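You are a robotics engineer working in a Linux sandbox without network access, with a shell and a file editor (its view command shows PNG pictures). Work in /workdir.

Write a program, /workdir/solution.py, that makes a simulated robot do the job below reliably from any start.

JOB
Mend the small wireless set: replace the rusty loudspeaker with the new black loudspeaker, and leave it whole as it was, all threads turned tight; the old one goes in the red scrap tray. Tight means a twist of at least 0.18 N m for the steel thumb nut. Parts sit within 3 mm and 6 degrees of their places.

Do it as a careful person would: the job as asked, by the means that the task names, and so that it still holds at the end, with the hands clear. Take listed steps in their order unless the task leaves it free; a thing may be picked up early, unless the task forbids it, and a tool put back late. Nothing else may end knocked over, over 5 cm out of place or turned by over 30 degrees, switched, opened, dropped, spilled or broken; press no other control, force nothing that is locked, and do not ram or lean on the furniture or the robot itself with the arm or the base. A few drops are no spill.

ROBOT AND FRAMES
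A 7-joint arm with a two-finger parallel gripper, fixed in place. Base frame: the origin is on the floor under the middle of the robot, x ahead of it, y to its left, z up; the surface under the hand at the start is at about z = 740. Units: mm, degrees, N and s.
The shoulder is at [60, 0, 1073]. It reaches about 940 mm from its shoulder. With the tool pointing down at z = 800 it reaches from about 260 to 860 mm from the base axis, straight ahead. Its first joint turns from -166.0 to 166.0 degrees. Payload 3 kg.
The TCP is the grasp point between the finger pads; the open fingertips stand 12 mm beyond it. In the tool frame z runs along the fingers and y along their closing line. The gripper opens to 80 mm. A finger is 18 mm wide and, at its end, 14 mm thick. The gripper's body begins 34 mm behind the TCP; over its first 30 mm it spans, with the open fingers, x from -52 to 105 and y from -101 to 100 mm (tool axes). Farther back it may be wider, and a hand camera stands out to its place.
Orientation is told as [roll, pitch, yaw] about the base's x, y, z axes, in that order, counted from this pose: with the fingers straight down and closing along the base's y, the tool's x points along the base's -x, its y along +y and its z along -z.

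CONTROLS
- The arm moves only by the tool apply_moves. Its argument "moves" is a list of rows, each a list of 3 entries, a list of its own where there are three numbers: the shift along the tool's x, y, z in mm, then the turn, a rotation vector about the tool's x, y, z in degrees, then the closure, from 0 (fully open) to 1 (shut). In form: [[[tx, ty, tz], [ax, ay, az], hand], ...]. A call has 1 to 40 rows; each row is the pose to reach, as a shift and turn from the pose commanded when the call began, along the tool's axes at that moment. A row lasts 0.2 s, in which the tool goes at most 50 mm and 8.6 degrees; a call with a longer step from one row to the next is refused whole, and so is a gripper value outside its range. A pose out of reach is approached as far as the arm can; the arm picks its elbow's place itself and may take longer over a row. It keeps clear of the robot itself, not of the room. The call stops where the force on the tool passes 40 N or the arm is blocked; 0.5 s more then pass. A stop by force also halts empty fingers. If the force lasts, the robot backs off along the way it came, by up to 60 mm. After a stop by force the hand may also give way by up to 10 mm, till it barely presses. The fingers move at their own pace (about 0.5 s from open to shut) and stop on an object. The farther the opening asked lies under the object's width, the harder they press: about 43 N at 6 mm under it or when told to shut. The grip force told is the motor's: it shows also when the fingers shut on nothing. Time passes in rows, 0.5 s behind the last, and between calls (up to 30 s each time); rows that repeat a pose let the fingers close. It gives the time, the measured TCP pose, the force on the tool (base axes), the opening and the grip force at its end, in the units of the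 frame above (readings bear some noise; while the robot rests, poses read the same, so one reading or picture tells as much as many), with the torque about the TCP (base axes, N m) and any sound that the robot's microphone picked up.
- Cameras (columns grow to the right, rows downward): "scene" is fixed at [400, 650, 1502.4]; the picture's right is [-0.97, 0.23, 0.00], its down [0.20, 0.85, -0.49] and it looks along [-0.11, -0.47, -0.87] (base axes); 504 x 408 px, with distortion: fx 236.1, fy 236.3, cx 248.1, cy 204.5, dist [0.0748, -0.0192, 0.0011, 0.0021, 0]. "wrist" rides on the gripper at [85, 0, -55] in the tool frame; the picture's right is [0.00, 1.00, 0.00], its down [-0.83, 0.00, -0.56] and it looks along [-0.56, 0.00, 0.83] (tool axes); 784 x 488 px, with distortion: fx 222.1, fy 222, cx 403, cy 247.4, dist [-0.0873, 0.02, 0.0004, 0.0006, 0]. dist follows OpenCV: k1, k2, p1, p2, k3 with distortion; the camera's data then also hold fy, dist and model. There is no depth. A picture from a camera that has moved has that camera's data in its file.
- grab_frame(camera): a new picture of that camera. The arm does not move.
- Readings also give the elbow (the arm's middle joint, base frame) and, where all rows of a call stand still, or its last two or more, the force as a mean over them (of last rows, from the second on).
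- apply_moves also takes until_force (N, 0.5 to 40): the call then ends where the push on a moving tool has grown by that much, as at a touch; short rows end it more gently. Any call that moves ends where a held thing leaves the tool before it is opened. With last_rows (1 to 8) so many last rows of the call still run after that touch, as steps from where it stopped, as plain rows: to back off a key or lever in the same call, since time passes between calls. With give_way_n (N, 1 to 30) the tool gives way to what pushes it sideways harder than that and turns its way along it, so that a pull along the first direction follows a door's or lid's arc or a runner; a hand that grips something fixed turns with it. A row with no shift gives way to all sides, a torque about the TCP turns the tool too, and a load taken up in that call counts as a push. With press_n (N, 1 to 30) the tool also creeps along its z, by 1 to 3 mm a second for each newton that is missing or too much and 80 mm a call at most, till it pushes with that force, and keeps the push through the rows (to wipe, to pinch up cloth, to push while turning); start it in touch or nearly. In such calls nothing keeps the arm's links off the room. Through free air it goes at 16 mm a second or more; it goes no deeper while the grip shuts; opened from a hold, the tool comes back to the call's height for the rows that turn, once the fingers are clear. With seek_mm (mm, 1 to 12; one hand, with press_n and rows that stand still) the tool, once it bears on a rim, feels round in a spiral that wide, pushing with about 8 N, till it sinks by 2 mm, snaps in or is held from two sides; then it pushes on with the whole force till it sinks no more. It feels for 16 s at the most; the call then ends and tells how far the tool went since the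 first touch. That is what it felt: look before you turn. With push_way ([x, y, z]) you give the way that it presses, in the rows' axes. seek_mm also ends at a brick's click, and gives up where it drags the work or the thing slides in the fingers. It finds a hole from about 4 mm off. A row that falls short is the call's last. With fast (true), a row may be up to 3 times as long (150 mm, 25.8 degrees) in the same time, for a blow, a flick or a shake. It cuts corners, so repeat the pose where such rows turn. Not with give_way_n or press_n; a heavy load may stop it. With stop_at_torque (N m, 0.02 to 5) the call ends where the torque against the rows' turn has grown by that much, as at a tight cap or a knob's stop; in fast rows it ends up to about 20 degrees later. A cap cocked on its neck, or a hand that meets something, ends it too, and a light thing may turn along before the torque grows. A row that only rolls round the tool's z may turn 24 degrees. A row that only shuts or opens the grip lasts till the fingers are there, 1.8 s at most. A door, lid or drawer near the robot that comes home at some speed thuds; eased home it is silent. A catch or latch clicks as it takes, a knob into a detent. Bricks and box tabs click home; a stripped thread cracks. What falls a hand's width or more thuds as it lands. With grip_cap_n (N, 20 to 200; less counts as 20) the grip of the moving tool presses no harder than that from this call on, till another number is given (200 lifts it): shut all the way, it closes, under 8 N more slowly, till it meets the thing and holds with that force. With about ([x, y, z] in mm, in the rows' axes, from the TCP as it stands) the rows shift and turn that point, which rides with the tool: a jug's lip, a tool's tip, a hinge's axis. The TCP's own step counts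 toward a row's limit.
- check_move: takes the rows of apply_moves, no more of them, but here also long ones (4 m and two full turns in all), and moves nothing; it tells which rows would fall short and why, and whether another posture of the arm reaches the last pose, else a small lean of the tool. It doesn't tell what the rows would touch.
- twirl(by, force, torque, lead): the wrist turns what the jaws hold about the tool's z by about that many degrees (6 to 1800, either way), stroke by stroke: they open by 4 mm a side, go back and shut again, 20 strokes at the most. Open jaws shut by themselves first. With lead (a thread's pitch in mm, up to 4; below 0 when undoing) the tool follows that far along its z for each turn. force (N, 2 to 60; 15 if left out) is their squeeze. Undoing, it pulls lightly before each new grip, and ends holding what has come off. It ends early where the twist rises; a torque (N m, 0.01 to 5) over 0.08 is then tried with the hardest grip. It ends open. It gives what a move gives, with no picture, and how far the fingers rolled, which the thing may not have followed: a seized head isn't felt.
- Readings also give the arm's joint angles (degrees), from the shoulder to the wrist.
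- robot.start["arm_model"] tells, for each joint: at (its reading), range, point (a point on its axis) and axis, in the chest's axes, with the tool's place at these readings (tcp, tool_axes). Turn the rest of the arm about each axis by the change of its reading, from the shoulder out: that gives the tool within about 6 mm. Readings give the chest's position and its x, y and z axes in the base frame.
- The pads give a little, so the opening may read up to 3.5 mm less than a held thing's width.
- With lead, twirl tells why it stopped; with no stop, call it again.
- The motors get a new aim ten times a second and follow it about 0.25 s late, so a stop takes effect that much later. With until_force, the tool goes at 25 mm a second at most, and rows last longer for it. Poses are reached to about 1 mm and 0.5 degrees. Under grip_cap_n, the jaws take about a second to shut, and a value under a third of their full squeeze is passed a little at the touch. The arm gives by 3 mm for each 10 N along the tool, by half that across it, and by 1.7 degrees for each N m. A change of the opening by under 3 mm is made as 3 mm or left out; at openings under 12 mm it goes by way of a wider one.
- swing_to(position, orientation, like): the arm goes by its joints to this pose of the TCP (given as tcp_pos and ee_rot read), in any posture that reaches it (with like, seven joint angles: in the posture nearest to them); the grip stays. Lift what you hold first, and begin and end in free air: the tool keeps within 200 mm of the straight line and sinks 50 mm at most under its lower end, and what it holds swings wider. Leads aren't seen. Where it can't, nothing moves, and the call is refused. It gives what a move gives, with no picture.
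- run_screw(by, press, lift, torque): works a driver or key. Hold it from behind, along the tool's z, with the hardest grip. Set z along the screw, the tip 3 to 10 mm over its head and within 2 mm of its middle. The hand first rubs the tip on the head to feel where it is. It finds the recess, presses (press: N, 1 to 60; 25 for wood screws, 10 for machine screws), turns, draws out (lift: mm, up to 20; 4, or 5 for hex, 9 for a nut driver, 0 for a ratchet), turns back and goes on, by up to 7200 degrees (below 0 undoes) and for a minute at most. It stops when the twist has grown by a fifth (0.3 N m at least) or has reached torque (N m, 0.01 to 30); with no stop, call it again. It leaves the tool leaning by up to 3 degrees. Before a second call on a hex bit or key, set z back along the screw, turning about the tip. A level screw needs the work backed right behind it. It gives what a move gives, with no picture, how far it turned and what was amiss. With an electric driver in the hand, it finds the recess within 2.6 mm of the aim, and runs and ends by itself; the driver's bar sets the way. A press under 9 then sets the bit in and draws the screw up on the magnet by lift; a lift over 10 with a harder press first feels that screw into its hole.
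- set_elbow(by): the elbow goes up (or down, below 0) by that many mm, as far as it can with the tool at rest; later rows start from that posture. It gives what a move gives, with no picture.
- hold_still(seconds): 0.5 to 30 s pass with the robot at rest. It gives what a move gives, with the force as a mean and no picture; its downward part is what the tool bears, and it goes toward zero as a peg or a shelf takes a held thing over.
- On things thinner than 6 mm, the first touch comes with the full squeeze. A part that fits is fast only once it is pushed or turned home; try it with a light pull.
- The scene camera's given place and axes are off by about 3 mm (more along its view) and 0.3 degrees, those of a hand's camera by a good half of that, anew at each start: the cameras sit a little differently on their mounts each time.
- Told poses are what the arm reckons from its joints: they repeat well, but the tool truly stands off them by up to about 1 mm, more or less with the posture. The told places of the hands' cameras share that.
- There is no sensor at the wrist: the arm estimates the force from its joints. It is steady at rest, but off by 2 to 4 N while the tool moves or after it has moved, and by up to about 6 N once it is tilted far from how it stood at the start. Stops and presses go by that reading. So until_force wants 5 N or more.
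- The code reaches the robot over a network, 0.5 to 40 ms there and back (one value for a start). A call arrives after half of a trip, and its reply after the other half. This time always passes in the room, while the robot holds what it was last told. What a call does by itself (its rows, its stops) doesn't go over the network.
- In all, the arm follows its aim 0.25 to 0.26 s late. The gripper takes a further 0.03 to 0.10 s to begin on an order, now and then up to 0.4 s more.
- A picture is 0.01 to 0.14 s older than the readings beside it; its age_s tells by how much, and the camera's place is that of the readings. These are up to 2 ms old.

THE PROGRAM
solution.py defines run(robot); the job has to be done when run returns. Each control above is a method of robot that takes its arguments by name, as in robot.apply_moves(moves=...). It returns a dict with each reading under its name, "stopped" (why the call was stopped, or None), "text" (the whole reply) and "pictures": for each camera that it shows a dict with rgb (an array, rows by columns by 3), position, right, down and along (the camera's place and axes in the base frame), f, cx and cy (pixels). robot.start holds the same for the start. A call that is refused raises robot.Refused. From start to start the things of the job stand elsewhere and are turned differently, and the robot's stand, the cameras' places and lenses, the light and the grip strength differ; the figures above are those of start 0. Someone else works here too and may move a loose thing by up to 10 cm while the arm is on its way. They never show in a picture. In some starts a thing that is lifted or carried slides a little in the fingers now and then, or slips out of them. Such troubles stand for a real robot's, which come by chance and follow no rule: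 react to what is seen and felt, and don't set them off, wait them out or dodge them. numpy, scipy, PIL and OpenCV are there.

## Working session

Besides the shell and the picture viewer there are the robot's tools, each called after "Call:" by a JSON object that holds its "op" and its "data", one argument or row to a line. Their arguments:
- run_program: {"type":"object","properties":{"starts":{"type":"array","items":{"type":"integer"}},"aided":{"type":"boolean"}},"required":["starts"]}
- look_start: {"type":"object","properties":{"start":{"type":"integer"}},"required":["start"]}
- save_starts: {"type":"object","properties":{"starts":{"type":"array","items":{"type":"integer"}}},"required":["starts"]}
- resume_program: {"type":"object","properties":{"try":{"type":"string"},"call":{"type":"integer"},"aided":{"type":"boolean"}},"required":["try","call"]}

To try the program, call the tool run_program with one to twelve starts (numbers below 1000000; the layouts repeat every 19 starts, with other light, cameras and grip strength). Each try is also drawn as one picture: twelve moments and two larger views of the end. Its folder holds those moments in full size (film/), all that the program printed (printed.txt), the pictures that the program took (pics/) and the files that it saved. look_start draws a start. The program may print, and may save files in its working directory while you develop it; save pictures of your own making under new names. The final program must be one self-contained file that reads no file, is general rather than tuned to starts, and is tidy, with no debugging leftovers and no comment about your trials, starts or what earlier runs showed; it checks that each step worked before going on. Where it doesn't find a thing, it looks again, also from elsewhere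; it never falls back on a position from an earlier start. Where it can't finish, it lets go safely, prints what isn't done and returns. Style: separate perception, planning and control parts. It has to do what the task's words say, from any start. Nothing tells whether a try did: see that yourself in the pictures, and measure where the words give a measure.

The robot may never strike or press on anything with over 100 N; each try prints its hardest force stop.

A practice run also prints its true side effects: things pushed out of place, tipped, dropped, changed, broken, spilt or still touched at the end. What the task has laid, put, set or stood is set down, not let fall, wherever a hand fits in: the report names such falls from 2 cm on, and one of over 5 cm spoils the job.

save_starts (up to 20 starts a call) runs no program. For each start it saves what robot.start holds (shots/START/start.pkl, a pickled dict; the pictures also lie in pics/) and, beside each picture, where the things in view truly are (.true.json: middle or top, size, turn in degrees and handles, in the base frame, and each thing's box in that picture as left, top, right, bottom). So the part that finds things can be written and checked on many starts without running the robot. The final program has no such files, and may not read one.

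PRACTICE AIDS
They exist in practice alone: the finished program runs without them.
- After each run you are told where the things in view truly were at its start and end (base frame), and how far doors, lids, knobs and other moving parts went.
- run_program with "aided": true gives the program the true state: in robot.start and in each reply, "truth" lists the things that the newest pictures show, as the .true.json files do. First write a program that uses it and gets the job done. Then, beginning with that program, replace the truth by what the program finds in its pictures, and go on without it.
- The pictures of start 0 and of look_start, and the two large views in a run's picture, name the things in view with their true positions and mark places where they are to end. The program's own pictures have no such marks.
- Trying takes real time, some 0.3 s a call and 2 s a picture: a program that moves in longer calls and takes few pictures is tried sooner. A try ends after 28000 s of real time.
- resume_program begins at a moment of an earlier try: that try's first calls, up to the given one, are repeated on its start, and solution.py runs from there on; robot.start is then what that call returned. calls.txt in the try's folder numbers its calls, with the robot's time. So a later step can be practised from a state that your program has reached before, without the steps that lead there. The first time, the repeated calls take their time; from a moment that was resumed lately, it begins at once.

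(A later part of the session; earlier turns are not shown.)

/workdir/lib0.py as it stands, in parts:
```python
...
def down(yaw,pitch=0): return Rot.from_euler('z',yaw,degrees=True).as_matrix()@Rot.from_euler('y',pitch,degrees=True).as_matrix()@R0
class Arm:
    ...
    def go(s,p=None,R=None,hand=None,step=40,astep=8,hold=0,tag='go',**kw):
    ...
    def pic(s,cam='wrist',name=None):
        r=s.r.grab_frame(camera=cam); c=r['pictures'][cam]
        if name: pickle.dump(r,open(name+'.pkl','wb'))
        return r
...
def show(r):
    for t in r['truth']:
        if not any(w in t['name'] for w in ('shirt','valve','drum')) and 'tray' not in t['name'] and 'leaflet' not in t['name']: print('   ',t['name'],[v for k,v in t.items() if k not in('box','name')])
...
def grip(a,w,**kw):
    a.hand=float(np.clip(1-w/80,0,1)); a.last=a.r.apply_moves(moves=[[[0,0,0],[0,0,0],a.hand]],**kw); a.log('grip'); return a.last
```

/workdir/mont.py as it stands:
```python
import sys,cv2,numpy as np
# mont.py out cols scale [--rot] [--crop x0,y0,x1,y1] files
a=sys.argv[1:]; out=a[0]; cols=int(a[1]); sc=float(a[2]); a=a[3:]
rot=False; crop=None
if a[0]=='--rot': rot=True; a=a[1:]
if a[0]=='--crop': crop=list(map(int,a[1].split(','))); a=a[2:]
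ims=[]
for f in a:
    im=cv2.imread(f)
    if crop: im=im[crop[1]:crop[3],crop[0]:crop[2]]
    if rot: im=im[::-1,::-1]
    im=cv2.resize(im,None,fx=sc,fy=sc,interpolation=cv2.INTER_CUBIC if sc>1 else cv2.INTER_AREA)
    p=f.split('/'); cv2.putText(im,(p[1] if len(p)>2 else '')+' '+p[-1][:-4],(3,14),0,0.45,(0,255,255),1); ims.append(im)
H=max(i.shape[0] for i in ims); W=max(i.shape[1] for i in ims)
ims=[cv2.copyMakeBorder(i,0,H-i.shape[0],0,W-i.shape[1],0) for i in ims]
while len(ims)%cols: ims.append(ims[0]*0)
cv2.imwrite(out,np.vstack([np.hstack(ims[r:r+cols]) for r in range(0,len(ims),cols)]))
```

```bash
cd /workdir; cut -c1-170 runs/006_start14/printed.txt | head -40; P=runs/006_start14/pics; ls $P; python3 mont.py v/a.png 2 1.2 $(ls $P/*_wrist.png | tail -6)
```

```text
go t 276.1 [671.9, -283.5, 902.3] [0.0, -0.1, 165.4] F [0.1, -1.1, -1.5] T [0.28, -0.07, -0.02] w 24.8 25.8 J [-58.6, 40.6, 40.3, 96.1, -30.9, 55.1, -172.3]  
roll t 278.0 [672.4, -283.4, 903.1] [0.0, 0.2, 1.1] F [0.8, -1.1, -1.1] T [0.1, 0.13, -0.03] w 24.8 26.4 J [-36.0, 33.4, 12.9, 97.2, -9.3, 50.5, -20.3]  
go t 280.3 [518.4, 29.7, 901.1] [0.2, -0.1, 0.3] F [2.4, -2.9, -2.0] T [0.38, 0.15, 0.02] w 24.8 26.4 J [-20.5, 2.2, 23.9, 145.1, -1.3, 32.8, 4.2]  
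go t 281.6 [519.4, 30.3, 771.6] [0.2, -0.2, 0.4] F [2.1, -3.2, -0.9] T [0.38, 0.15, 0.01] w 24.8 26.2 J [-14.6, 24.2, 14.3, 142.3, -21.9, 15.1, 19.3]  
go t 283.1 [518.7, 30.4, 755.7] [0.2, 0.0, 0.4] F [0.3, -1.6, -0.5] T [0.15, 0.17, 0.14] w 24.8 26.6 J [-12.8, 26.8, 12.2, 141.4, -23.3, 13.3, 20.5] STOP stopped in row 1
grip t 284.1 [518.7, 30.4, 755.6] [0.2, 0.0, 0.4] F [0.3, -2.3, -1.8] T [0.25, 0.09, 0.09] w 43.7 0.1 J [-12.7, 26.9, 12.1, 141.4, -23.3, 13.3, 20.5]  
go t 285.4 [520.1, 30.2, 909.7] [0.3, -0.1, 0.4] F [1.5, -2.2, -1.7] T [0.35, 0.22, 0.05] w 43.7 0.0 J [-23.0, 1.2, 26.6, 144.7, -0.5, 34.1, 3.7]  
go t 287.3 [659.8, -213.6, 909.7] [0.5, -0.1, 8.6] F [1.7, -1.7, -0.7] T [0.14, 0.13, 0.02] w 43.7 0.2 J [-33.2, 26.9, 14.7, 107.1, -8.3, 47.1, -23.0]  
go t 288.6 [659.1, -212.6, 854.9] [0.1, -0.2, 8.6] F [-0.7, -0.8, -1.3] T [0.18, -0.14, 0.08] w 43.7 0.0 J [-33.5, 32.3, 14.8, 107.9, -11.7, 41.0, -20.7]  
grip t 290.1 [659.2, -212.7, 854.8] [0.1, -0.3, 8.6] F [-0.5, -1.3, -1.4] T [0.21, -0.14, 0.09] w 20.9 45.0 J [-33.5, 32.4, 14.8, 107.9, -11.7, 41.0, -20.7]  
go t 291.4 [658.9, -213.1, 874.4] [0.1, -0.2, 8.6] F [0.5, -1.0, -1.9] T [0.15, 0.02, -0.05] w 20.9 45.0 J [-33.9, 30.3, 15.2, 107.9, -10.9, 43.0, -21.2]  
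go t 292.7 [658.6, -212.7, 929.9] [0.1, -0.2, 8.6] F [1.4, 0.0, -4.5] T [0.32, 0.07, -0.05] w 20.9 44.5 J [-34.5, 24.9, 16.2, 107.2, -8.7, 49.0, -22.6]  
    midget radio cabinet [[653.0, -213.0, 798.0], [249.0, 194.0, 116.0], -81.0, 0, [740.0, 856.0]]
    new black loudspeaker [[707.0, 63.0, 764.0], [120.0, 120.0, 48.0], -76.0, 0, [740.0, 788.0]]
    midget back cover [[660.0, -213.0, 923.0], [227.0, 157.0, 23.0], -81.0, 0, [911.0, 934.0]]
    steel thumb nut [[519.0, -30.0, 747.0], [26.0, 26.0, 15.0], 179.0, 0, [740.0, 755.0]]
    steel thumb nut [[518.0, 30.0, 747.0], [26.0, 26.0, 15.0], -102.0, 0, [740.0, 755.0]]
go t 294.7 [658.1, -471.1, 928.9] [0.1, -0.2, 8.6] F [1.1, -0.2, -4.1] T [0.12, 0.04, 0.03] w 20.8 45.0 J [-44.4, 48.4, 9.6, 66.9, -7.6, 65.2, -43.5]  
go t 296.0 [657.0, -453.6, 779.4] [0.0, -0.3, 8.0] F [0.2, -6.1, -2.2] T [0.23, -0.13, -0.22] w 20.9 44.8 J [-43.9, 59.1, 9.5, 70.9, -10.3, 50.6, -40.4]  
go t 297.2 [657.8, -453.2, 772.9] [-0.3, -0.3, 8.4] F [1.0, -4.4, -3.7] T [0.28, -0.03, -0.03] w 20.9 45.2 J [-43.6, 59.8, 9.3, 70.6, -10.5, 50.0, -40.6] STOP stopped in 
grip t 298.1 [658.6, -450.4, 772.7] [0.0, -0.2, 8.7] F [-1.1, -1.7, -3.1] T [0.39, -0.18, -0.09] w 60.0 0.0 J [-43.6, 59.8, 9.4, 70.7, -10.4, 50.2, -40.8]  
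go t 299.4 [661.5, -448.1, 920.6] [0.0, -0.2, 8.7] F [0.3, -0.8, -1.7] T [0.18, 0.07, -0.04] w 60.0 0.0 J [-43.9, 46.2, 10.4, 72.2, -8.3, 62.2, -41.5]  
    midget radio cabinet [[653.0, -213.0, 798.0], [249.0, 194.0, 116.0], -81.0, 0, [740.0, 856.0]]
    new black loudspeaker [[707.0, 63.0, 764.0], [120.0, 120.0, 48.0], -76.0, 0, [740.0, 788.0]]
    plywood shelf [[659.0, -212.0, 819.0], [184.0, 128.0, 34.0], -81.0, 2, [800.0, 839.0]]
    blue battery pack [[617.0, -219.0, 816.0], [70.0, 32.0, 19.0], -81.0, 2, [806.0, 826.0]]
    red wireless module [[702.0, -205.0, 819.0], [54.0, 28.0, 18.0], -81.0, 2, [809.0, 828.0]]
    midget back cover [[662.0, -453.0, 751.0], [227.0, 157.0, 23.0], -81.0, 0, [740.0, 763.0]]
    steel thumb nut [[519.0, -30.0, 747.0], [26.0, 26.0, 15.0], 179.0, 0, [740.0, 755.0]]
    steel thumb nut [[518.0, 30.0, 747.0], [26.0, 26.0, 15.0], -102.0, 0, [740.0, 755.0]]
    rusty loudspeaker [[660.0, -212.0, 774.0], [120.0, 120.0, 48.0], -81.0, 0, [750.0, 798.0]]
go t 302.1 [699.6, -212.8, 931.4] [0.2, 0.3, 9.4] F [1.4, -1.3, -0.9] T [0.31, 0.08, -0.05] w 60.0 0.1 J [-31.8, 31.4, 15.6, 96.5, -10.0, 53.9, -21.9]  
    midget radio cabinet [[653.0, -213.0, 798.0], [249.0, 194.0, 116.0], -81.0, 0, [740.0, 856.0]]
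    new black loudspeaker [[707.0, 63.0, 764.0], [120.0, 120.0, 48.0], -76.0, 0, [740.0, 788.0]]
    plywood shelf [[659.0, -212.0, 819.0], [184.0, 128.0, 34.0], -81.0, 2, [800.0, 839.0]]
    blue battery pack [[617.0, -219.0, 816.0], [70.0, 32.0, 19.0], -81.0, 2, [806.0, 826.0]]
    red wireless module [[702.0, -205.0, 819.0], [54.0, 28.0, 18.0], -81.0, 2, [809.0, 828.0]]
    midget back cover [[662.0, -453.0, 751.0], [227.0, 157.0, 23.0], -81.0, 0, [740.0, 763.0]]
    steel thumb nut [[519.0, -30.0, 747.0], [26.0, 26.0, 15.0], 179.0, 0, [740.0, 755.0]]
    steel thumb nut [[518.0, 30.0, 747.0], [26.0, 26.0, 15.0], -102.0, 0, [740.0, 755.0]]
087_wrist.json
087_wrist.png
096_wrist.json
096_wrist.png
102_wrist.json
102_wrist.png
108_wrist.json
108_wrist.png
110_wrist.json
110_wrist.png
113_wrist.json
113_wrist.png
115_wrist.json
115_wrist.png
117_wrist.json
117_wrist.png
```

View /workdir/v/a.png

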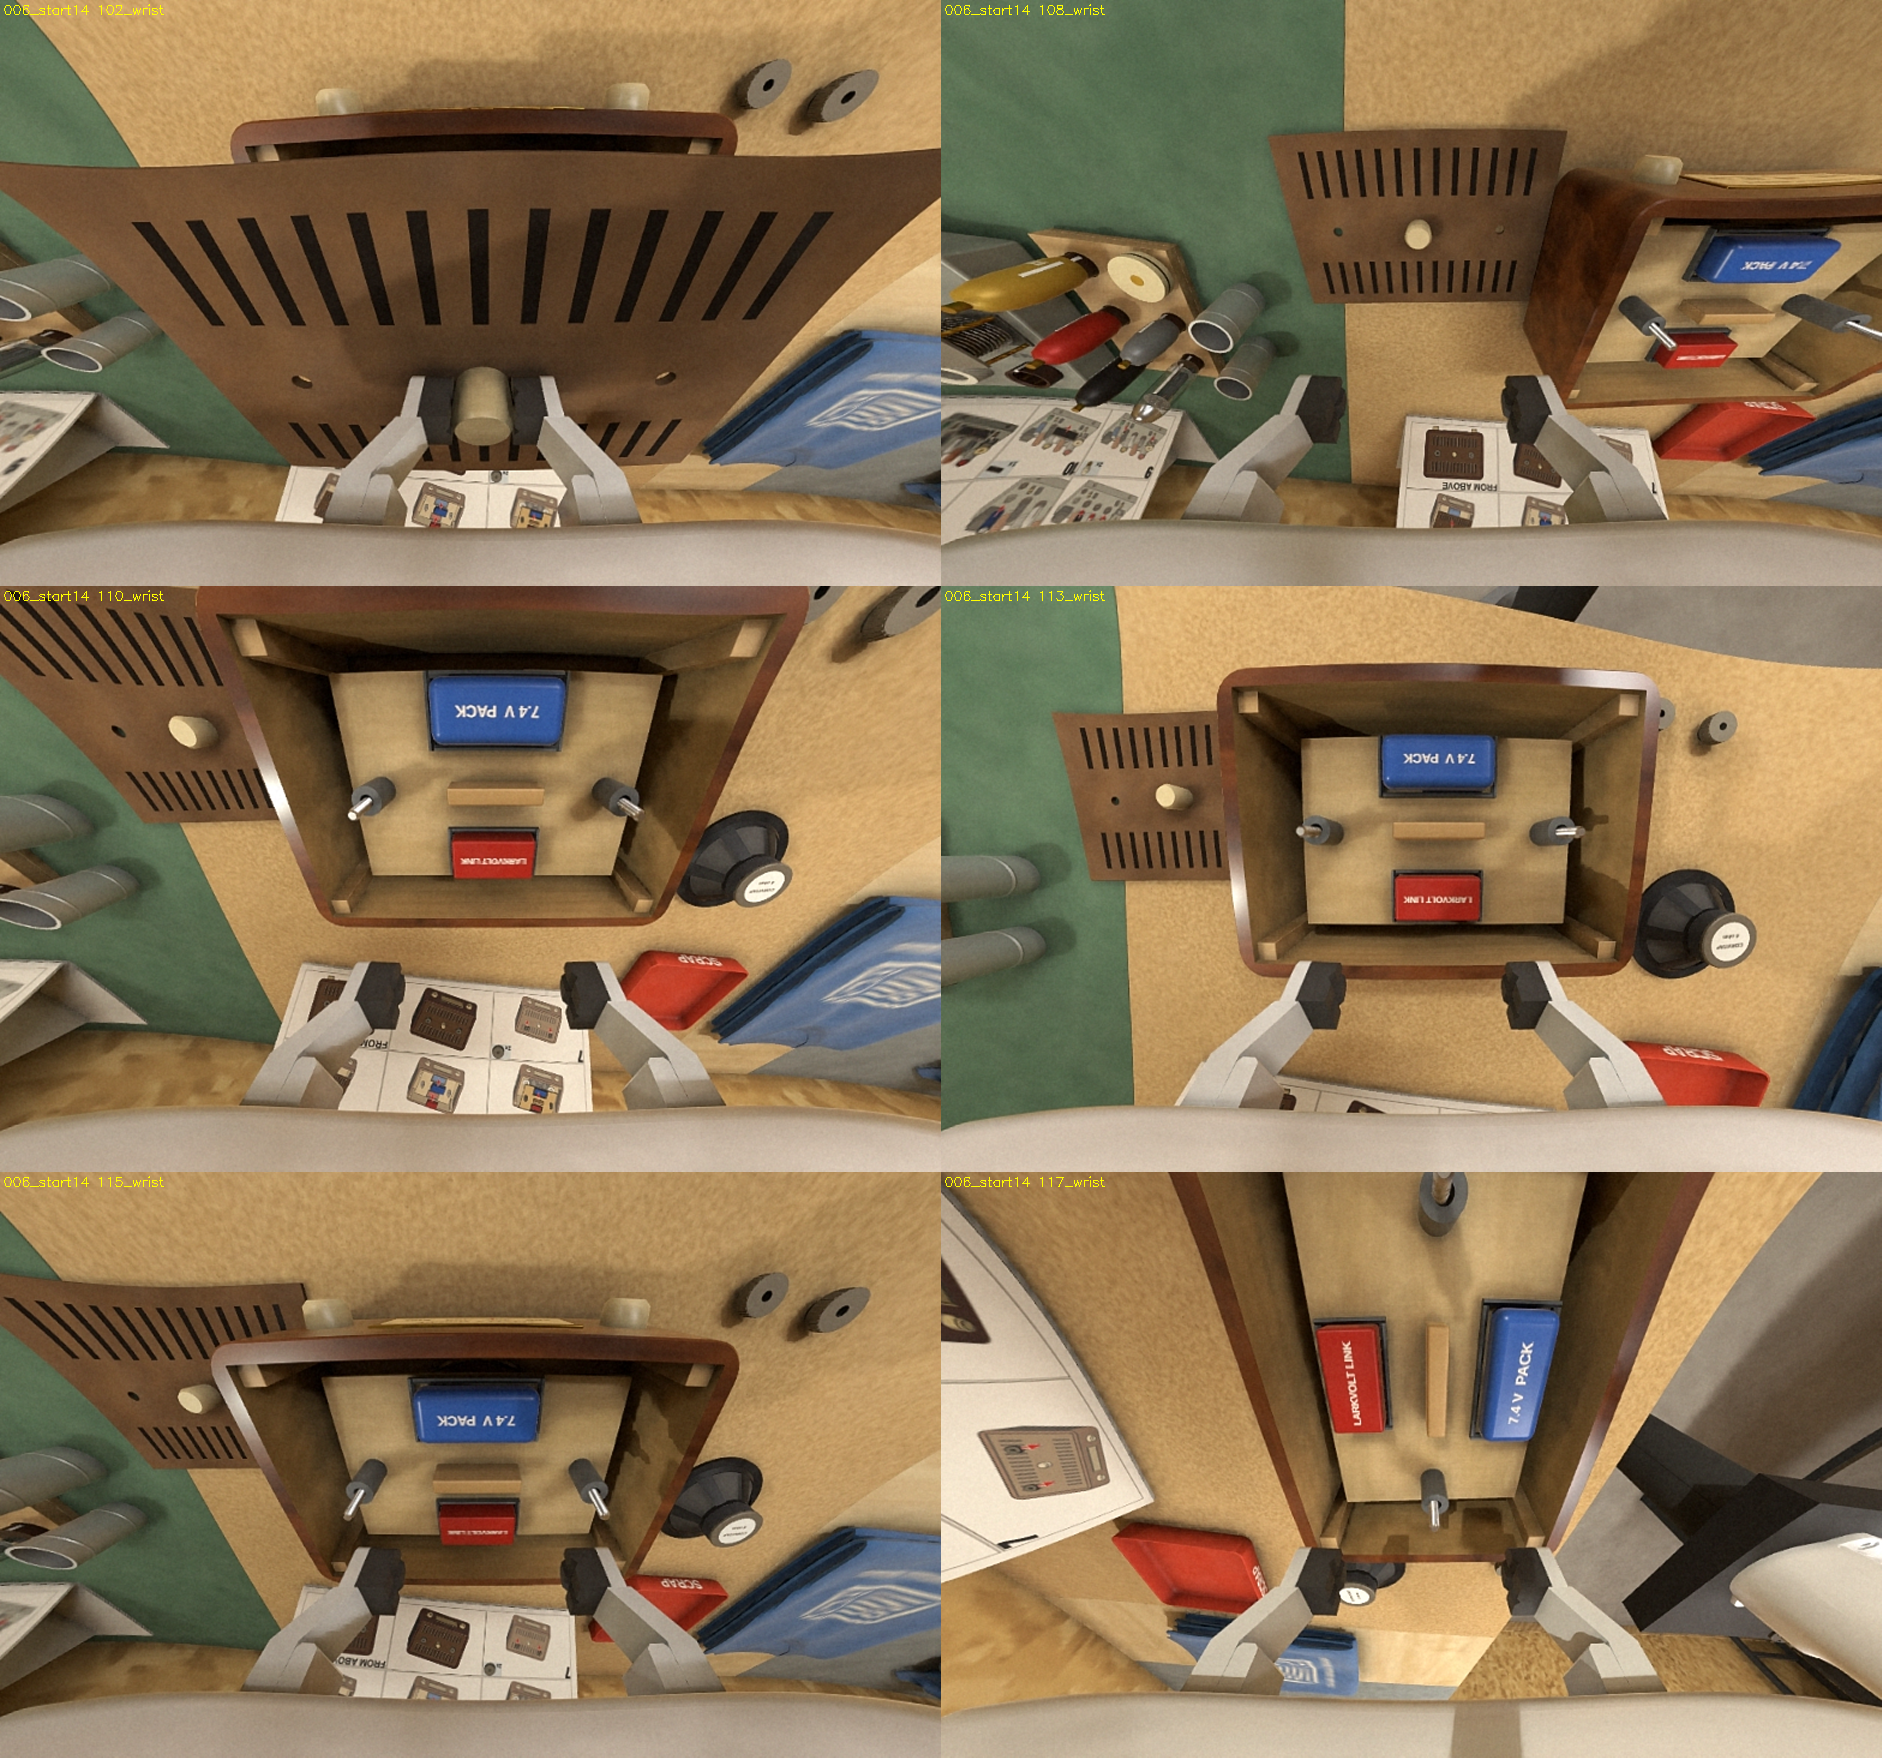

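```bash
cd /workdir; cat > geo.py <<'E'
import numpy as np, cv2, json
np.set_printoptions(suppress=True, precision=2, linewidth=200)
class Cam:
    def __init__(s,path):
        c=json.load(open(path[:-4]+'.json')); s.im=cv2.imread(path)
        s.p=np.array(c['position']); R=np.array([c['right'],c['down'],c['along']]); u,_,v=np.linalg.svd(R); s.R=u@v
        s.K=np.array([[c['f'],0,c['cx']],[0,c['fy'],c['cy']],[0,0,1]]); s.d=np.array(c['dist'],float)
    def ray(s,u,v):
        x,y=cv2.undistortPointsIter(np.array([[[u,v]]],float),s.K,s.d,None,None,(3,50,1e-9))[0,0]
        r=s.R.T@[x,y,1]; return r/np.linalg.norm(r)
    def on(s,u,v,z):
        r=s.ray(u,v); return s.p+r*(z-s.p[2])/r[2]
    def proj(s,P):
        P=np.asarray(P,float); q=(P-s.p)@s.R.T; z=np.maximum(q[...,2],1e-3); x=q[...,0]/z; y=q[...,1]/z
        r2=x*x+y*y; k1,k2,p1,p2,k3=s.d; g=1+k1*r2+k2*r2**2+k3*r2**3
        return np.stack([s.K[0,0]*(x*g+2*p1*x*y+p2*(r2+2*x*x))+s.K[0,2], s.K[1,1]*(y*g+p1*(r2+2*y*y)+2*p2*x*y)+s.K[1,2]],-1)
    def ortho(s,c,yaw,z,hw,hh,sc):
        a=np.radians(yaw); ex=np.array([np.cos(a),np.sin(a),0]); ey=np.array([-np.sin(a),np.cos(a),0])
        X,Y=np.meshgrid(np.arange(-hw*sc,hw*sc+1)/sc,-np.arange(-hh*sc,hh*sc+1)/sc)
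        P=np.array([c[0],c[1],z])+X[...,None]*ex+Y[...,None]*ey
        uv=s.proj(P).astype(np.float32); return cv2.remap(s.im,uv[...,0],uv[...,1],cv2.INTER_CUBIC)
def tri(obs):
    A=np.zeros((3,3)); b=np.zeros(3)
    for c,u,v in obs:
        r=c.ray(u,v); M=np.eye(3)-np.outer(r,r); A+=M; b+=M@c.p
    P=np.linalg.solve(A,b); return P,[np.round(c.proj(P)-[u,v],1) for c,u,v in obs]
def local(P,c,yaw):
    a=np.radians(yaw); d=np.array(P[:2])-c[:2]
    return np.array([d[0]*np.cos(a)+d[1]*np.sin(a),-d[0]*np.sin(a)+d[1]*np.cos(a),P[2]])
E
python3 - <<'E'
from geo import *
P='runs/006_start14/pics/'
a,b,c,d=[Cam(P+f'{n}_wrist.png') for n in (110,113,115,117)]
def m(x,y,col,row): return ((x-941*col)/1.2,(y-586*row)/1.2)
C=np.array([660,-212.])
def T(n,*o):
    p,e=tri(o); print(n,local(p,C,-81),e)
T('fin corner',(a,*m(448,805,0,1)),(b,*m(1394,838,1,1)),(c,*m(434,1494,0,2)),(d,*m(1428,1326,1,2)))
T('fin corner2',(a,*m(543,805,0,1)),(b,*m(1484,838,1,1)),(c,*m(521,1494,0,2)),(d,*m(1428,1436,1,2)))
T('stud',(a,*m(354,814,0,1)),(b,*m(1301,831,1,1)),(c,*m(349,1514,0,2)))
T('stud',(a,*m(637,813,0,1)),(b,*m(1580,832,1,1)),(c,*m(604,1512,0,2)),(d,*m(1434,1521,1,2)))
T('post',(a,*m(342,907,0,1)),(b,*m(1268,949,1,1)))
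T('post',(a,*m(248,637,0,1)),(b,*m(1243,702,1,1)),(c,*m(255,1375,0,2)))
T('shelfc',(a,*m(331,674,0,1)),(b,*m(1301,739,1,1)),(c,*m(324,1377,0,2)))
o=[cv2.resize(x.ortho(C,-81,z,135,100,3),None,fx=1,fy=1) for x,z in((b,856),(b,806))]
cv2.imwrite('v/a.png',np.hstack(o))
E
python3 - <<'E'
import pickle,cv2,numpy as np,json,sys
sys.path.insert(0,'/workdir')
from geo import *
out=[]
for i in (0,2,5,8,9,10,13,14,15,16,17,18):
    s=pickle.load(open(f'/workdir/shots/{i}/start.pkl','rb')); c=Cam(f'/workdir/shots/{i}/pics/000_scene.png')
    u,v=c.proj(np.array(s['tcp_pos'])+[-20,0,50]).astype(int)
    im=cv2.copyMakeBorder(c.im,80,80,80,80,0)[v:v+160,u:u+160]
    out.append(cv2.resize(im,None,fx=3,fy=3,interpolation=cv2.INTER_CUBIC))
cv2.imwrite('/workdir/v/b.png',np.vstack([np.hstack(out[r*4:r*4+4]) for r in range(3)]))
E
```

```text
fin corner [ 29.19   4.07 831.8 ] [array([-0.4,  1.6]), array([-1.3,  0.4]), array([ 0.1, -1.2]), array([1.1, 2.3])]
fin corner2 [-27.     3.46 832.13] [array([-0.6,  1.6]), array([-0.2,  0.3]), array([-0.5, -1.3]), array([0.8, 1.5])]
stud [ 74.77  -0.05 856.55] [array([-0.3,  0.8]), array([ 0.4, -0.4]), array([-0. , -0.3])]
stud [-73.69  -0.4  853.42] [array([0.3, 1.6]), array([-3. ,  0.6]), array([ 0.1, -1.6]), array([0.7, 2.4])]
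post [109.33  73.69 840.99] [array([ 0.1, -0. ]), array([-0.1,  0. ])]
post [113.61 -75.23 837.39] [array([-0.1,  2.6]), array([3.4, 0.3]), array([-3.7, -0.9])]
shelfc [ 94.61 -64.88 806.37] [array([-0.6,  1. ]), array([ 1.1, -0.2]), array([-0.6, -0.4])]
```

View /workdir/v/a.png

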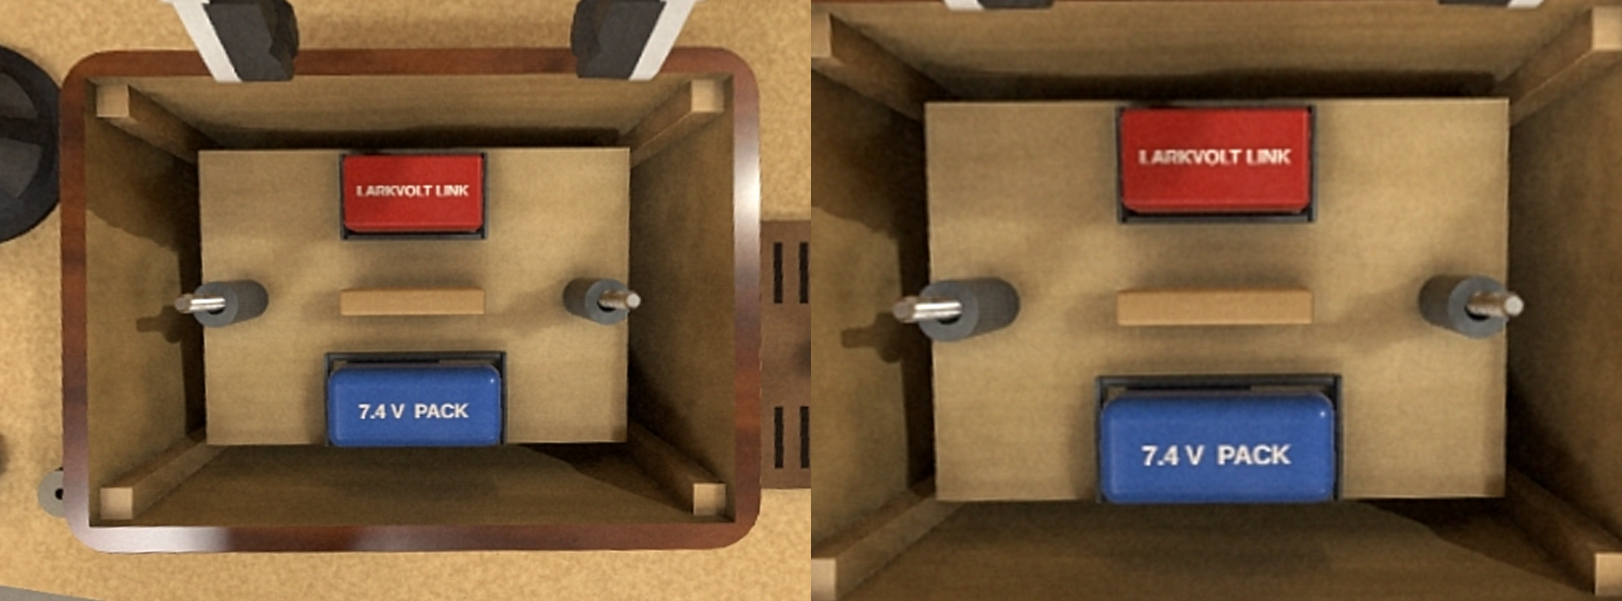

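View /workdir/v/b.png

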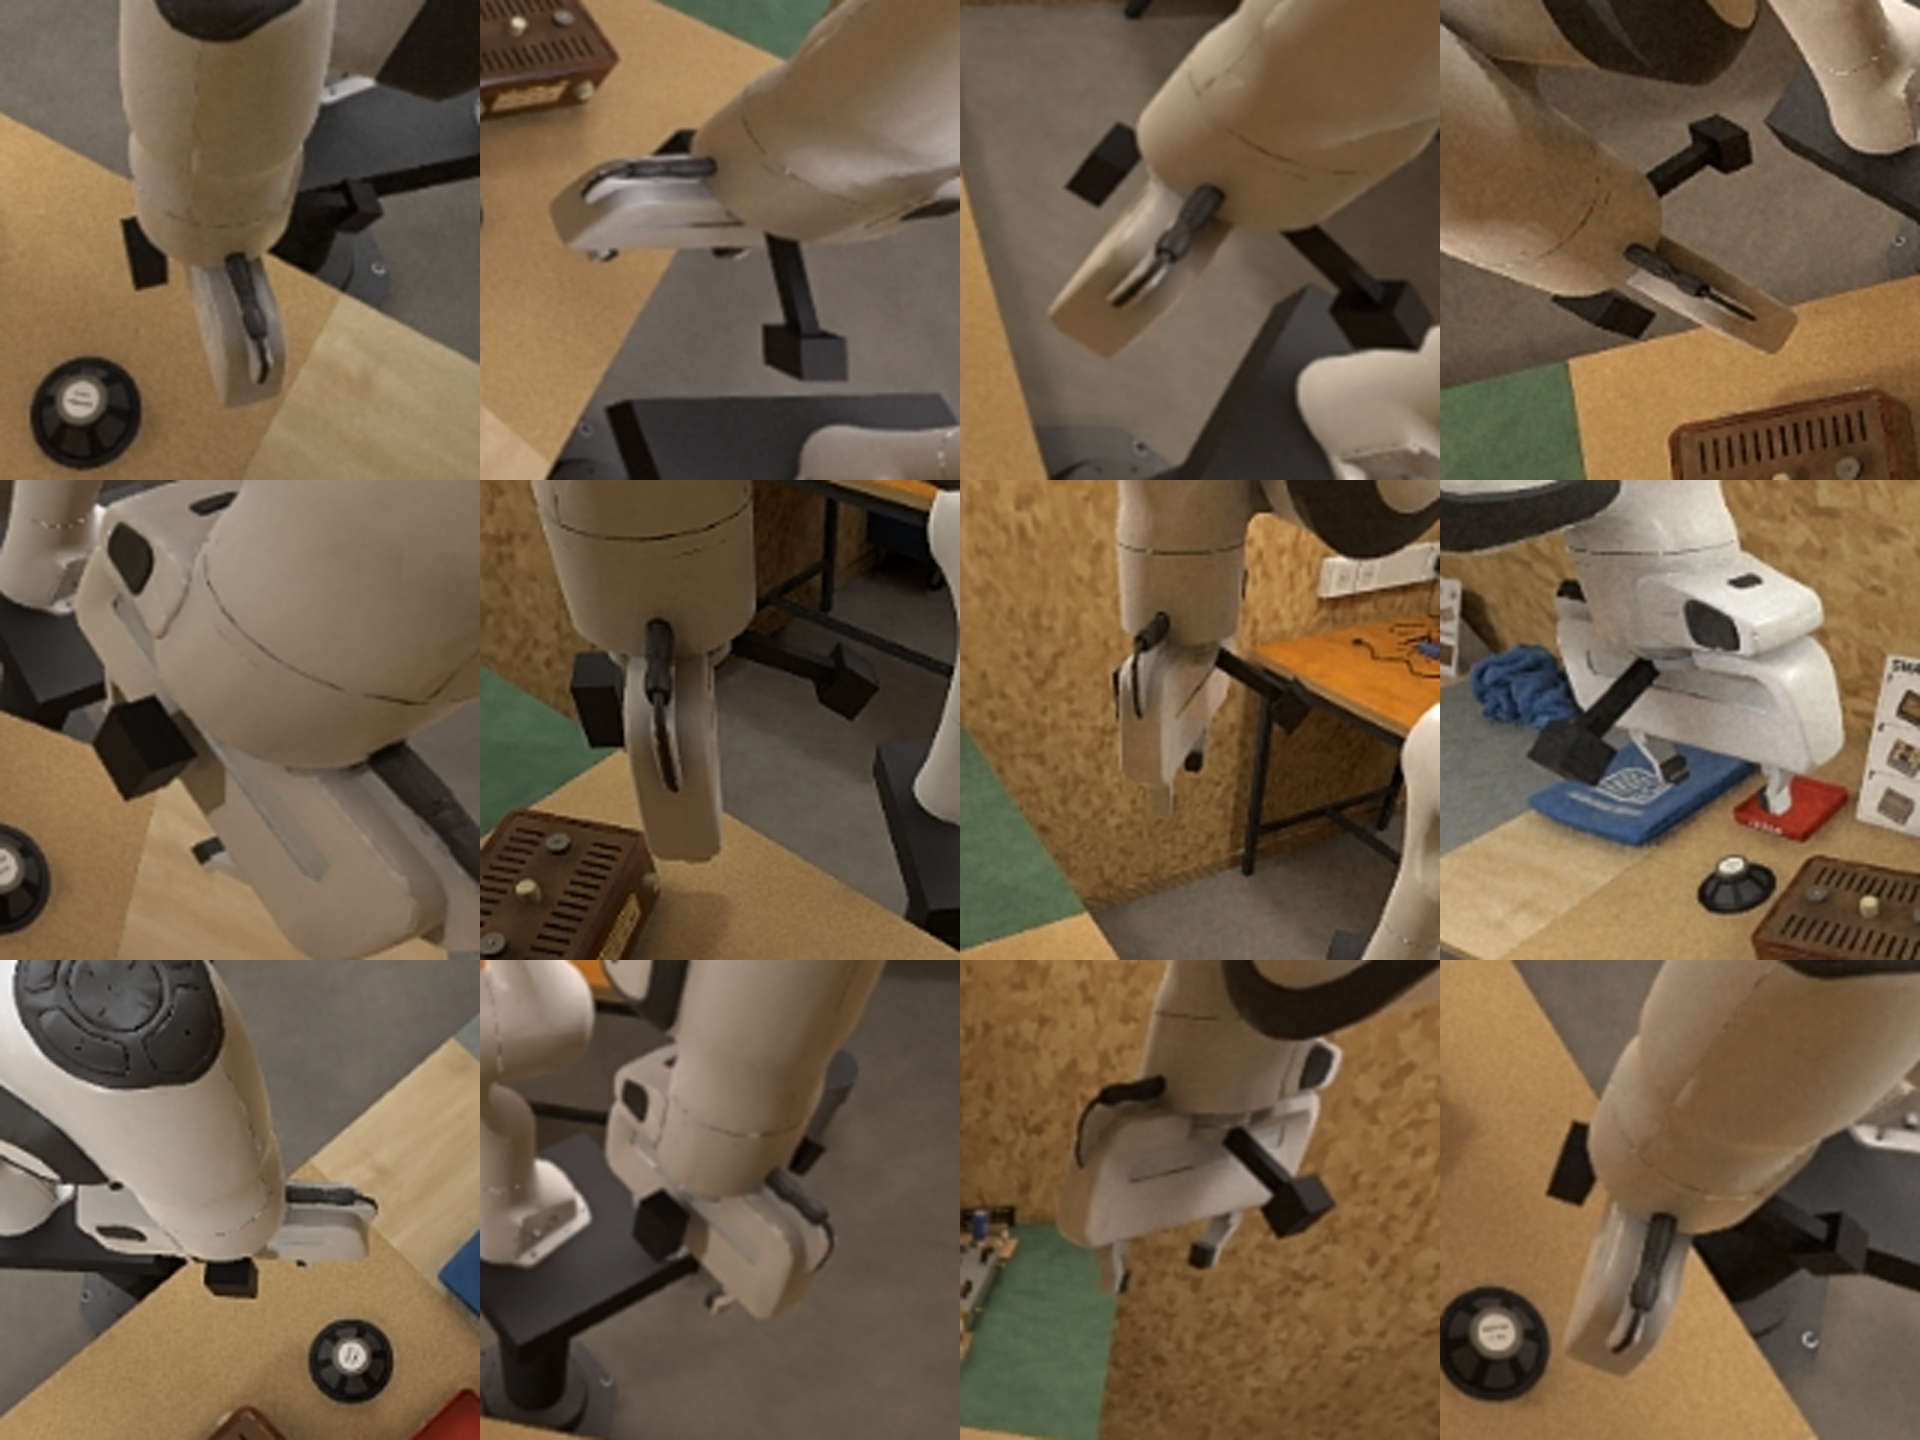

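```bash
cd /workdir; python3 - <<'E'
from geo import *
import json
out=[]
for i in range(19):
    c=Cam(f'shots/{i}/pics/000_scene.png')
    o=c.ortho([600,250 if i!=14 else -100],-90,740,600,550,0.4)
    y0=250 if i!=14 else -100
    px=lambda x,y:(int((600-(y-y0))*.4),int((550-(x-600))*.4))
    for r in (400,800): cv2.circle(o,px(0,0),int(r*.4),(255,255,255),1)
    cv2.putText(o,str(i),(5,25),0,0.9,(0,255,255),2); out.append(o)
out.append(out[0]*0)
cv2.imwrite('v/a.png',np.vstack([np.hstack(out[r*4:r*4+4]) for r in range(5)]))
E
tail -1 runs/006_start14/calls.txt
```

```text
101 308.6 s grab_frame
```

View /workdir/v/a.png

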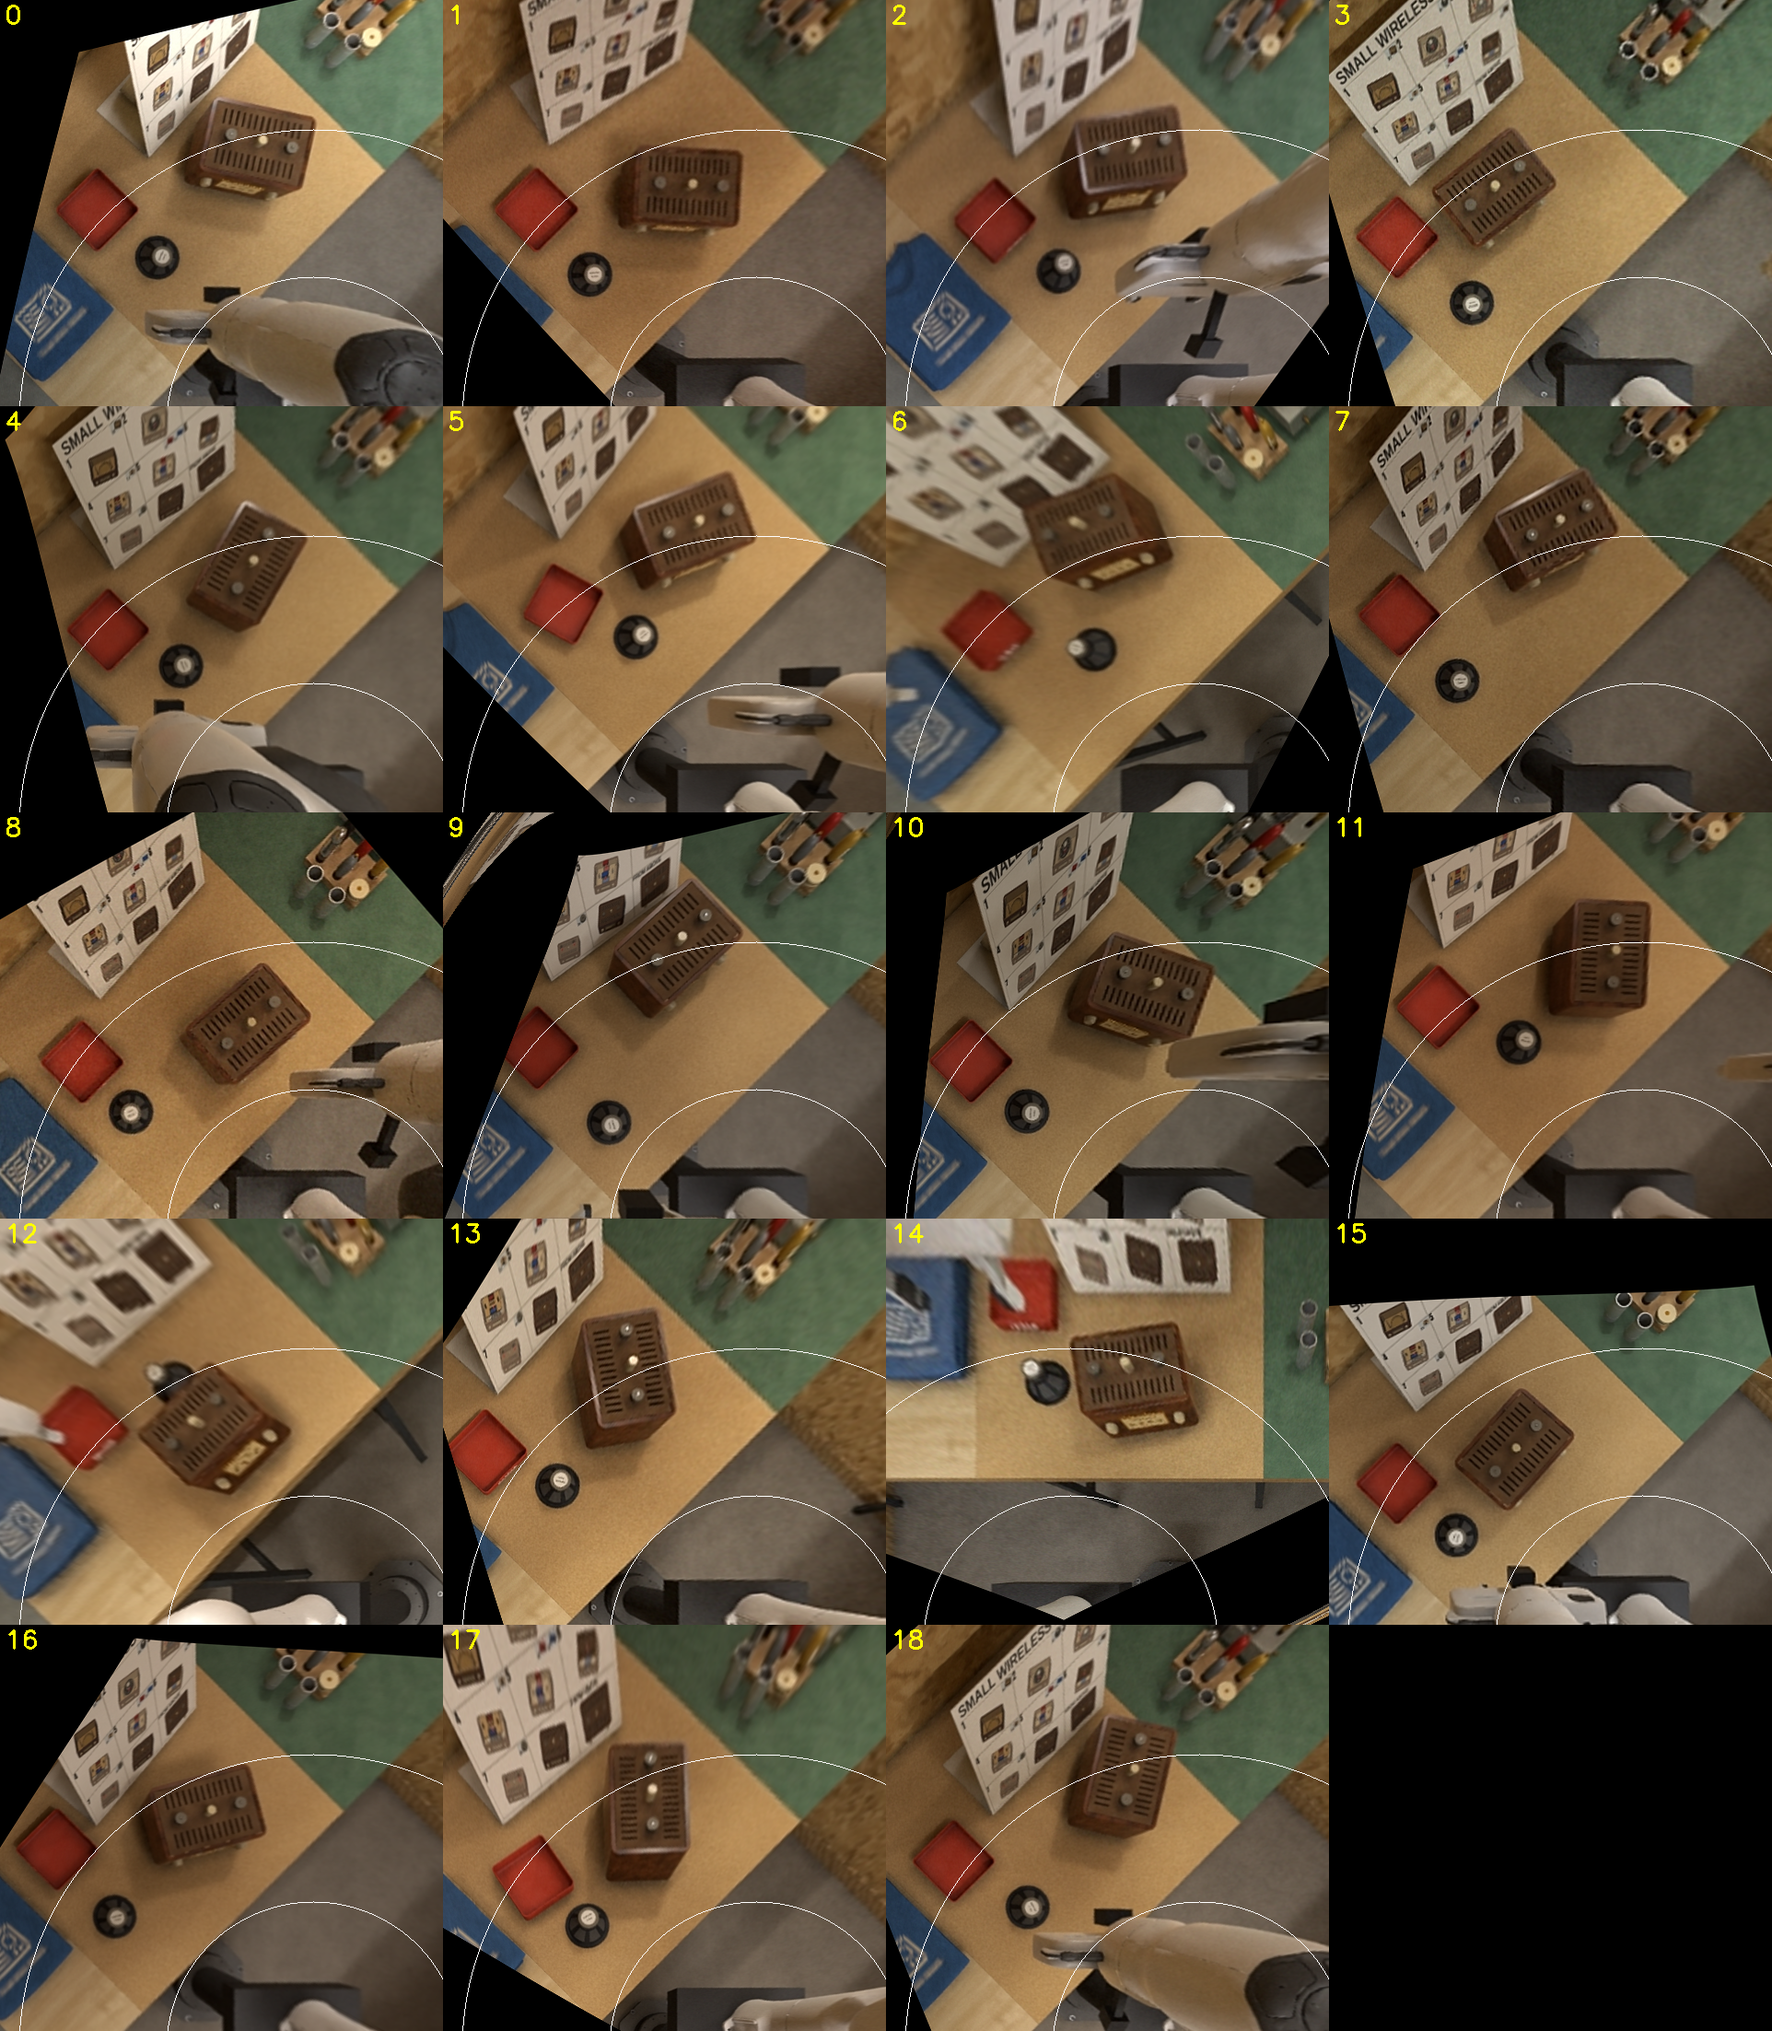

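```bash
cd /workdir; cat > ex2.py <<'E'
def run(robot):
    a=Arm(robot); a.hand=1-22/80
    a.go([659.5,-212,880],down(99)); a.pic()
    a.go([659.5,-212,827],step=10,until_force=8,hold=1); a.pic()
    grip(a,0,grip_cap_n=200); show(a.pic())
    a.go([659.5,-212,895],step=5,until_force=12); show(a.pic())
    a.go([659.5,-212,930]); 
    a.go([540,230,930],down(90)); show(a.pic())
    a.go([540,230,775])
    a.go([540,230,755],until_force=6)
    grip(a,22); a.go([540,230,850]); show(a.pic())
    a.go([540,230,930])
    a.go([700,-213,930],down(9),hand=0); show(a.pic())
    a.go([720,-213,910],down(9,25)); a.pic()
    a.go([700,-260,890],down(9,15)); a.pic()
    a.go([660,-170,910],down(99)); show(a.pic())
    a.go([660,-212,880],down(99)); a.pic()
E
cat lib0.py ex2.py > solution.py
```

```text
(no output)
```

Call:
{"op": "resume_program", "data": {
  "try": "006_start14",
  "call": 101,
  "aided": true
}}

```text
start 14: the program ran to its end; ended at 335 s after 27 calls; force stops 0; side effects: none; picture: runs/007_start14/film.png
truly, at the start (base frame, mm): midget radio cabinet middle [654.0, -214.0, 798.0], turned -81.0 degrees; new black loudspeaker middle [707.0, 63.0, 764.0], turned -76.0 degrees; midget back cover middle [661.0, -213.0, 848.0], turned -81.0 degrees; steel thumb nut middle [649.0, -142.0, 848.0], turned -81.0 degrees; steel thumb nut middle [672.0, -284.0, 848.0], turned -81.0 degrees; red scrap tray top [926.0, 112.0, 744.0], turned 90.0 degrees
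truly, at the end (base frame, mm): midget radio cabinet middle [653.0, -213.0, 798.0], turned -81.0 degrees; new black loudspeaker middle [707.0, 63.0, 764.0], turned -76.0 degrees; white speaker clamp middle [648.0, -141.0, 778.0], turned -81.0 degrees; white speaker clamp middle [671.0, -283.0, 778.0], turned -81.0 degrees; plywood shelf middle [541.0, 231.0, 757.0], turned -90.0 degrees; blue battery pack middle [498.0, 231.0, 756.0], turned -90.0 degrees; red wireless module middle [584.0, 231.0, 755.0], turned -90.0 degrees; midget back cover middle [659.0, -453.0, 752.0], turned -81.0 degrees; steel thumb nut middle [519.0, -30.0, 747.0], turned 179.0 degrees; steel thumb nut middle [518.0, 30.0, 747.0], turned -102.0 degrees; rusty loudspeaker middle [660.0, -212.0, 774.0], turned -81.0 degrees; red scrap tray top [926.0, 112.0, 744.0], turned 90.0 degrees; radio leaflet middle [1047.0, -221.0, 873.0], turned -90.0 degrees; red scrap tray middle [926.0, 112.0, 754.0], turned -90.0 degrees; silver valve screen middle [765.0, -628.0, 771.0], turned -90.0 degrees
856.0]]
    new black loudspeaker [[707.0, 63.0, 764.0], [120.0, 120.0, 48.0], -76.0, 0, [740.0, 788.0]]
    white speaker clamp [[648.0, -141.0, 778.0], [38.0, 38.0, 48.0], -81.0, 0, [754.0, 802.0]]
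    white speaker clamp [[671.0, -283.0, 778.0], [38.0, 38.0, 48.0], -81.0, 0, [754.0, 802.0]]
    plywood shelf [[541.0, 231.0, 757.0], [184.0, 128.0, 34.0], -90.0, 0, [740.0, 774.0]]
    red wireless module [[584.0, 231.0, 755.0], [54.0, 28.0, 18.0], -90.0, 0, [746.0, 764.0]]
    midget back cover [[659.0, -453.0, 752.0], [227.0, 157.0, 23.0], -81.0, 0, [740.0, 763.0]]
    steel thumb nut [[519.0, -30.0, 747.0], [26.0, 26.0, 15.0], 179.0, 0, [740.0, 755.0]]
    steel thumb nut [[518.0, 30.0, 747.0], [26.0, 26.0, 15.0], -102.0, 0, [740.0, 755.0]]
    rusty loudspeaker [[660.0, -212.0, 774.0], [120.0, 120.0, 48.0], -81.0, 0, [750.0, 798.0]]
go t 330.0 [719.6, -213.3, 909.8] [-0.1, 25.1, 8.7] F [0.2, -1.0, -0.7] T [0.13, -0.04, -0.01] w 80.0 0.0 J [-21.7, 54.5, 12.1, 57.0, -18.8, 93.2, -18.3]  
go t 331.1 [699.8, -261.4, 890.1] [-0.1, 15.3, 8.8] F [0.8, -2.1, -0.1] T [0.32, 0.04, 0.15] w 80.0 0.1 J [-29.6, 45.7, 13.1, 75.9, -17.2, 73.6, -21.1]  
go t 334.0 [660.0, -171.1, 909.9] [0.1, 0.2, 98.9] F [0.6, -1.4, -2.6] T [0.27, 0.09, -0.04] w 80.0 0.1 J [-49.9, 29.6, 36.8, 109.6, -23.6, 48.5, -99.5]  
    midget radio cabinet [[653.0, -213.0, 798.0], [249.0, 194.0, 116.0], -81.0, 0, [740.0, 856.0]]
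    new black loudspeaker [[707.0, 63.0, 764.0], [120.0, 120.0, 48.0], -76.0, 0, [740.0, 788.0]]
    white speaker clamp [[648.0, -141.0, 778.0], [38.0, 38.0, 48.0], -81.0, 0, [754.0, 802.0]]
    white speaker clamp [[671.0, -283.0, 778.0], [38.0, 38.0, 48.0], -81.0, 0, [754.0, 802.0]]
    plywood shelf [[541.0, 231.0, 757.0], [184.0, 128.0, 34.0], -90.0, 0, [740.0, 774.0]]
    blue battery pack [[498.0, 231.0, 756.0], [70.0, 32.0, 19.0], -90.0, 0, [746.0, 765.0]]
    red wireless module [[584.0, 231.0, 755.0], [54.0, 28.0, 18.0], -90.0, 0, [746.0, 764.0]]
    midget back cover [[659.0, -453.0, 752.0], [227.0, 157.0, 23.0], -81.0, 0, [740.0, 763.0]]
    steel thumb nut [[519.0, -30.0, 747.0], [26.0, 26.0, 15.0], 179.0, 0, [740.0, 755.0]]
    steel thumb nut [[518.0, 30.0, 747.0], [26.0, 26.0, 15.0], -102.0, 0, [740.0, 755.0]]
    rusty loudspeaker [[660.0, -212.0, 774.0], [120.0, 120.0, 48.0], -81.0, 0, [750.0, 798.0]]
go t 335.0 [660.3, -213.1, 880.2] [0.2, 0.1, 98.7] F [1.2, -1.9, -1.1] T [0.18, 0.09, 0.1] w 80.0 0.0 J [-50.5, 34.2, 33.8, 106.6, -25.6, 47.0, -102.1]
```

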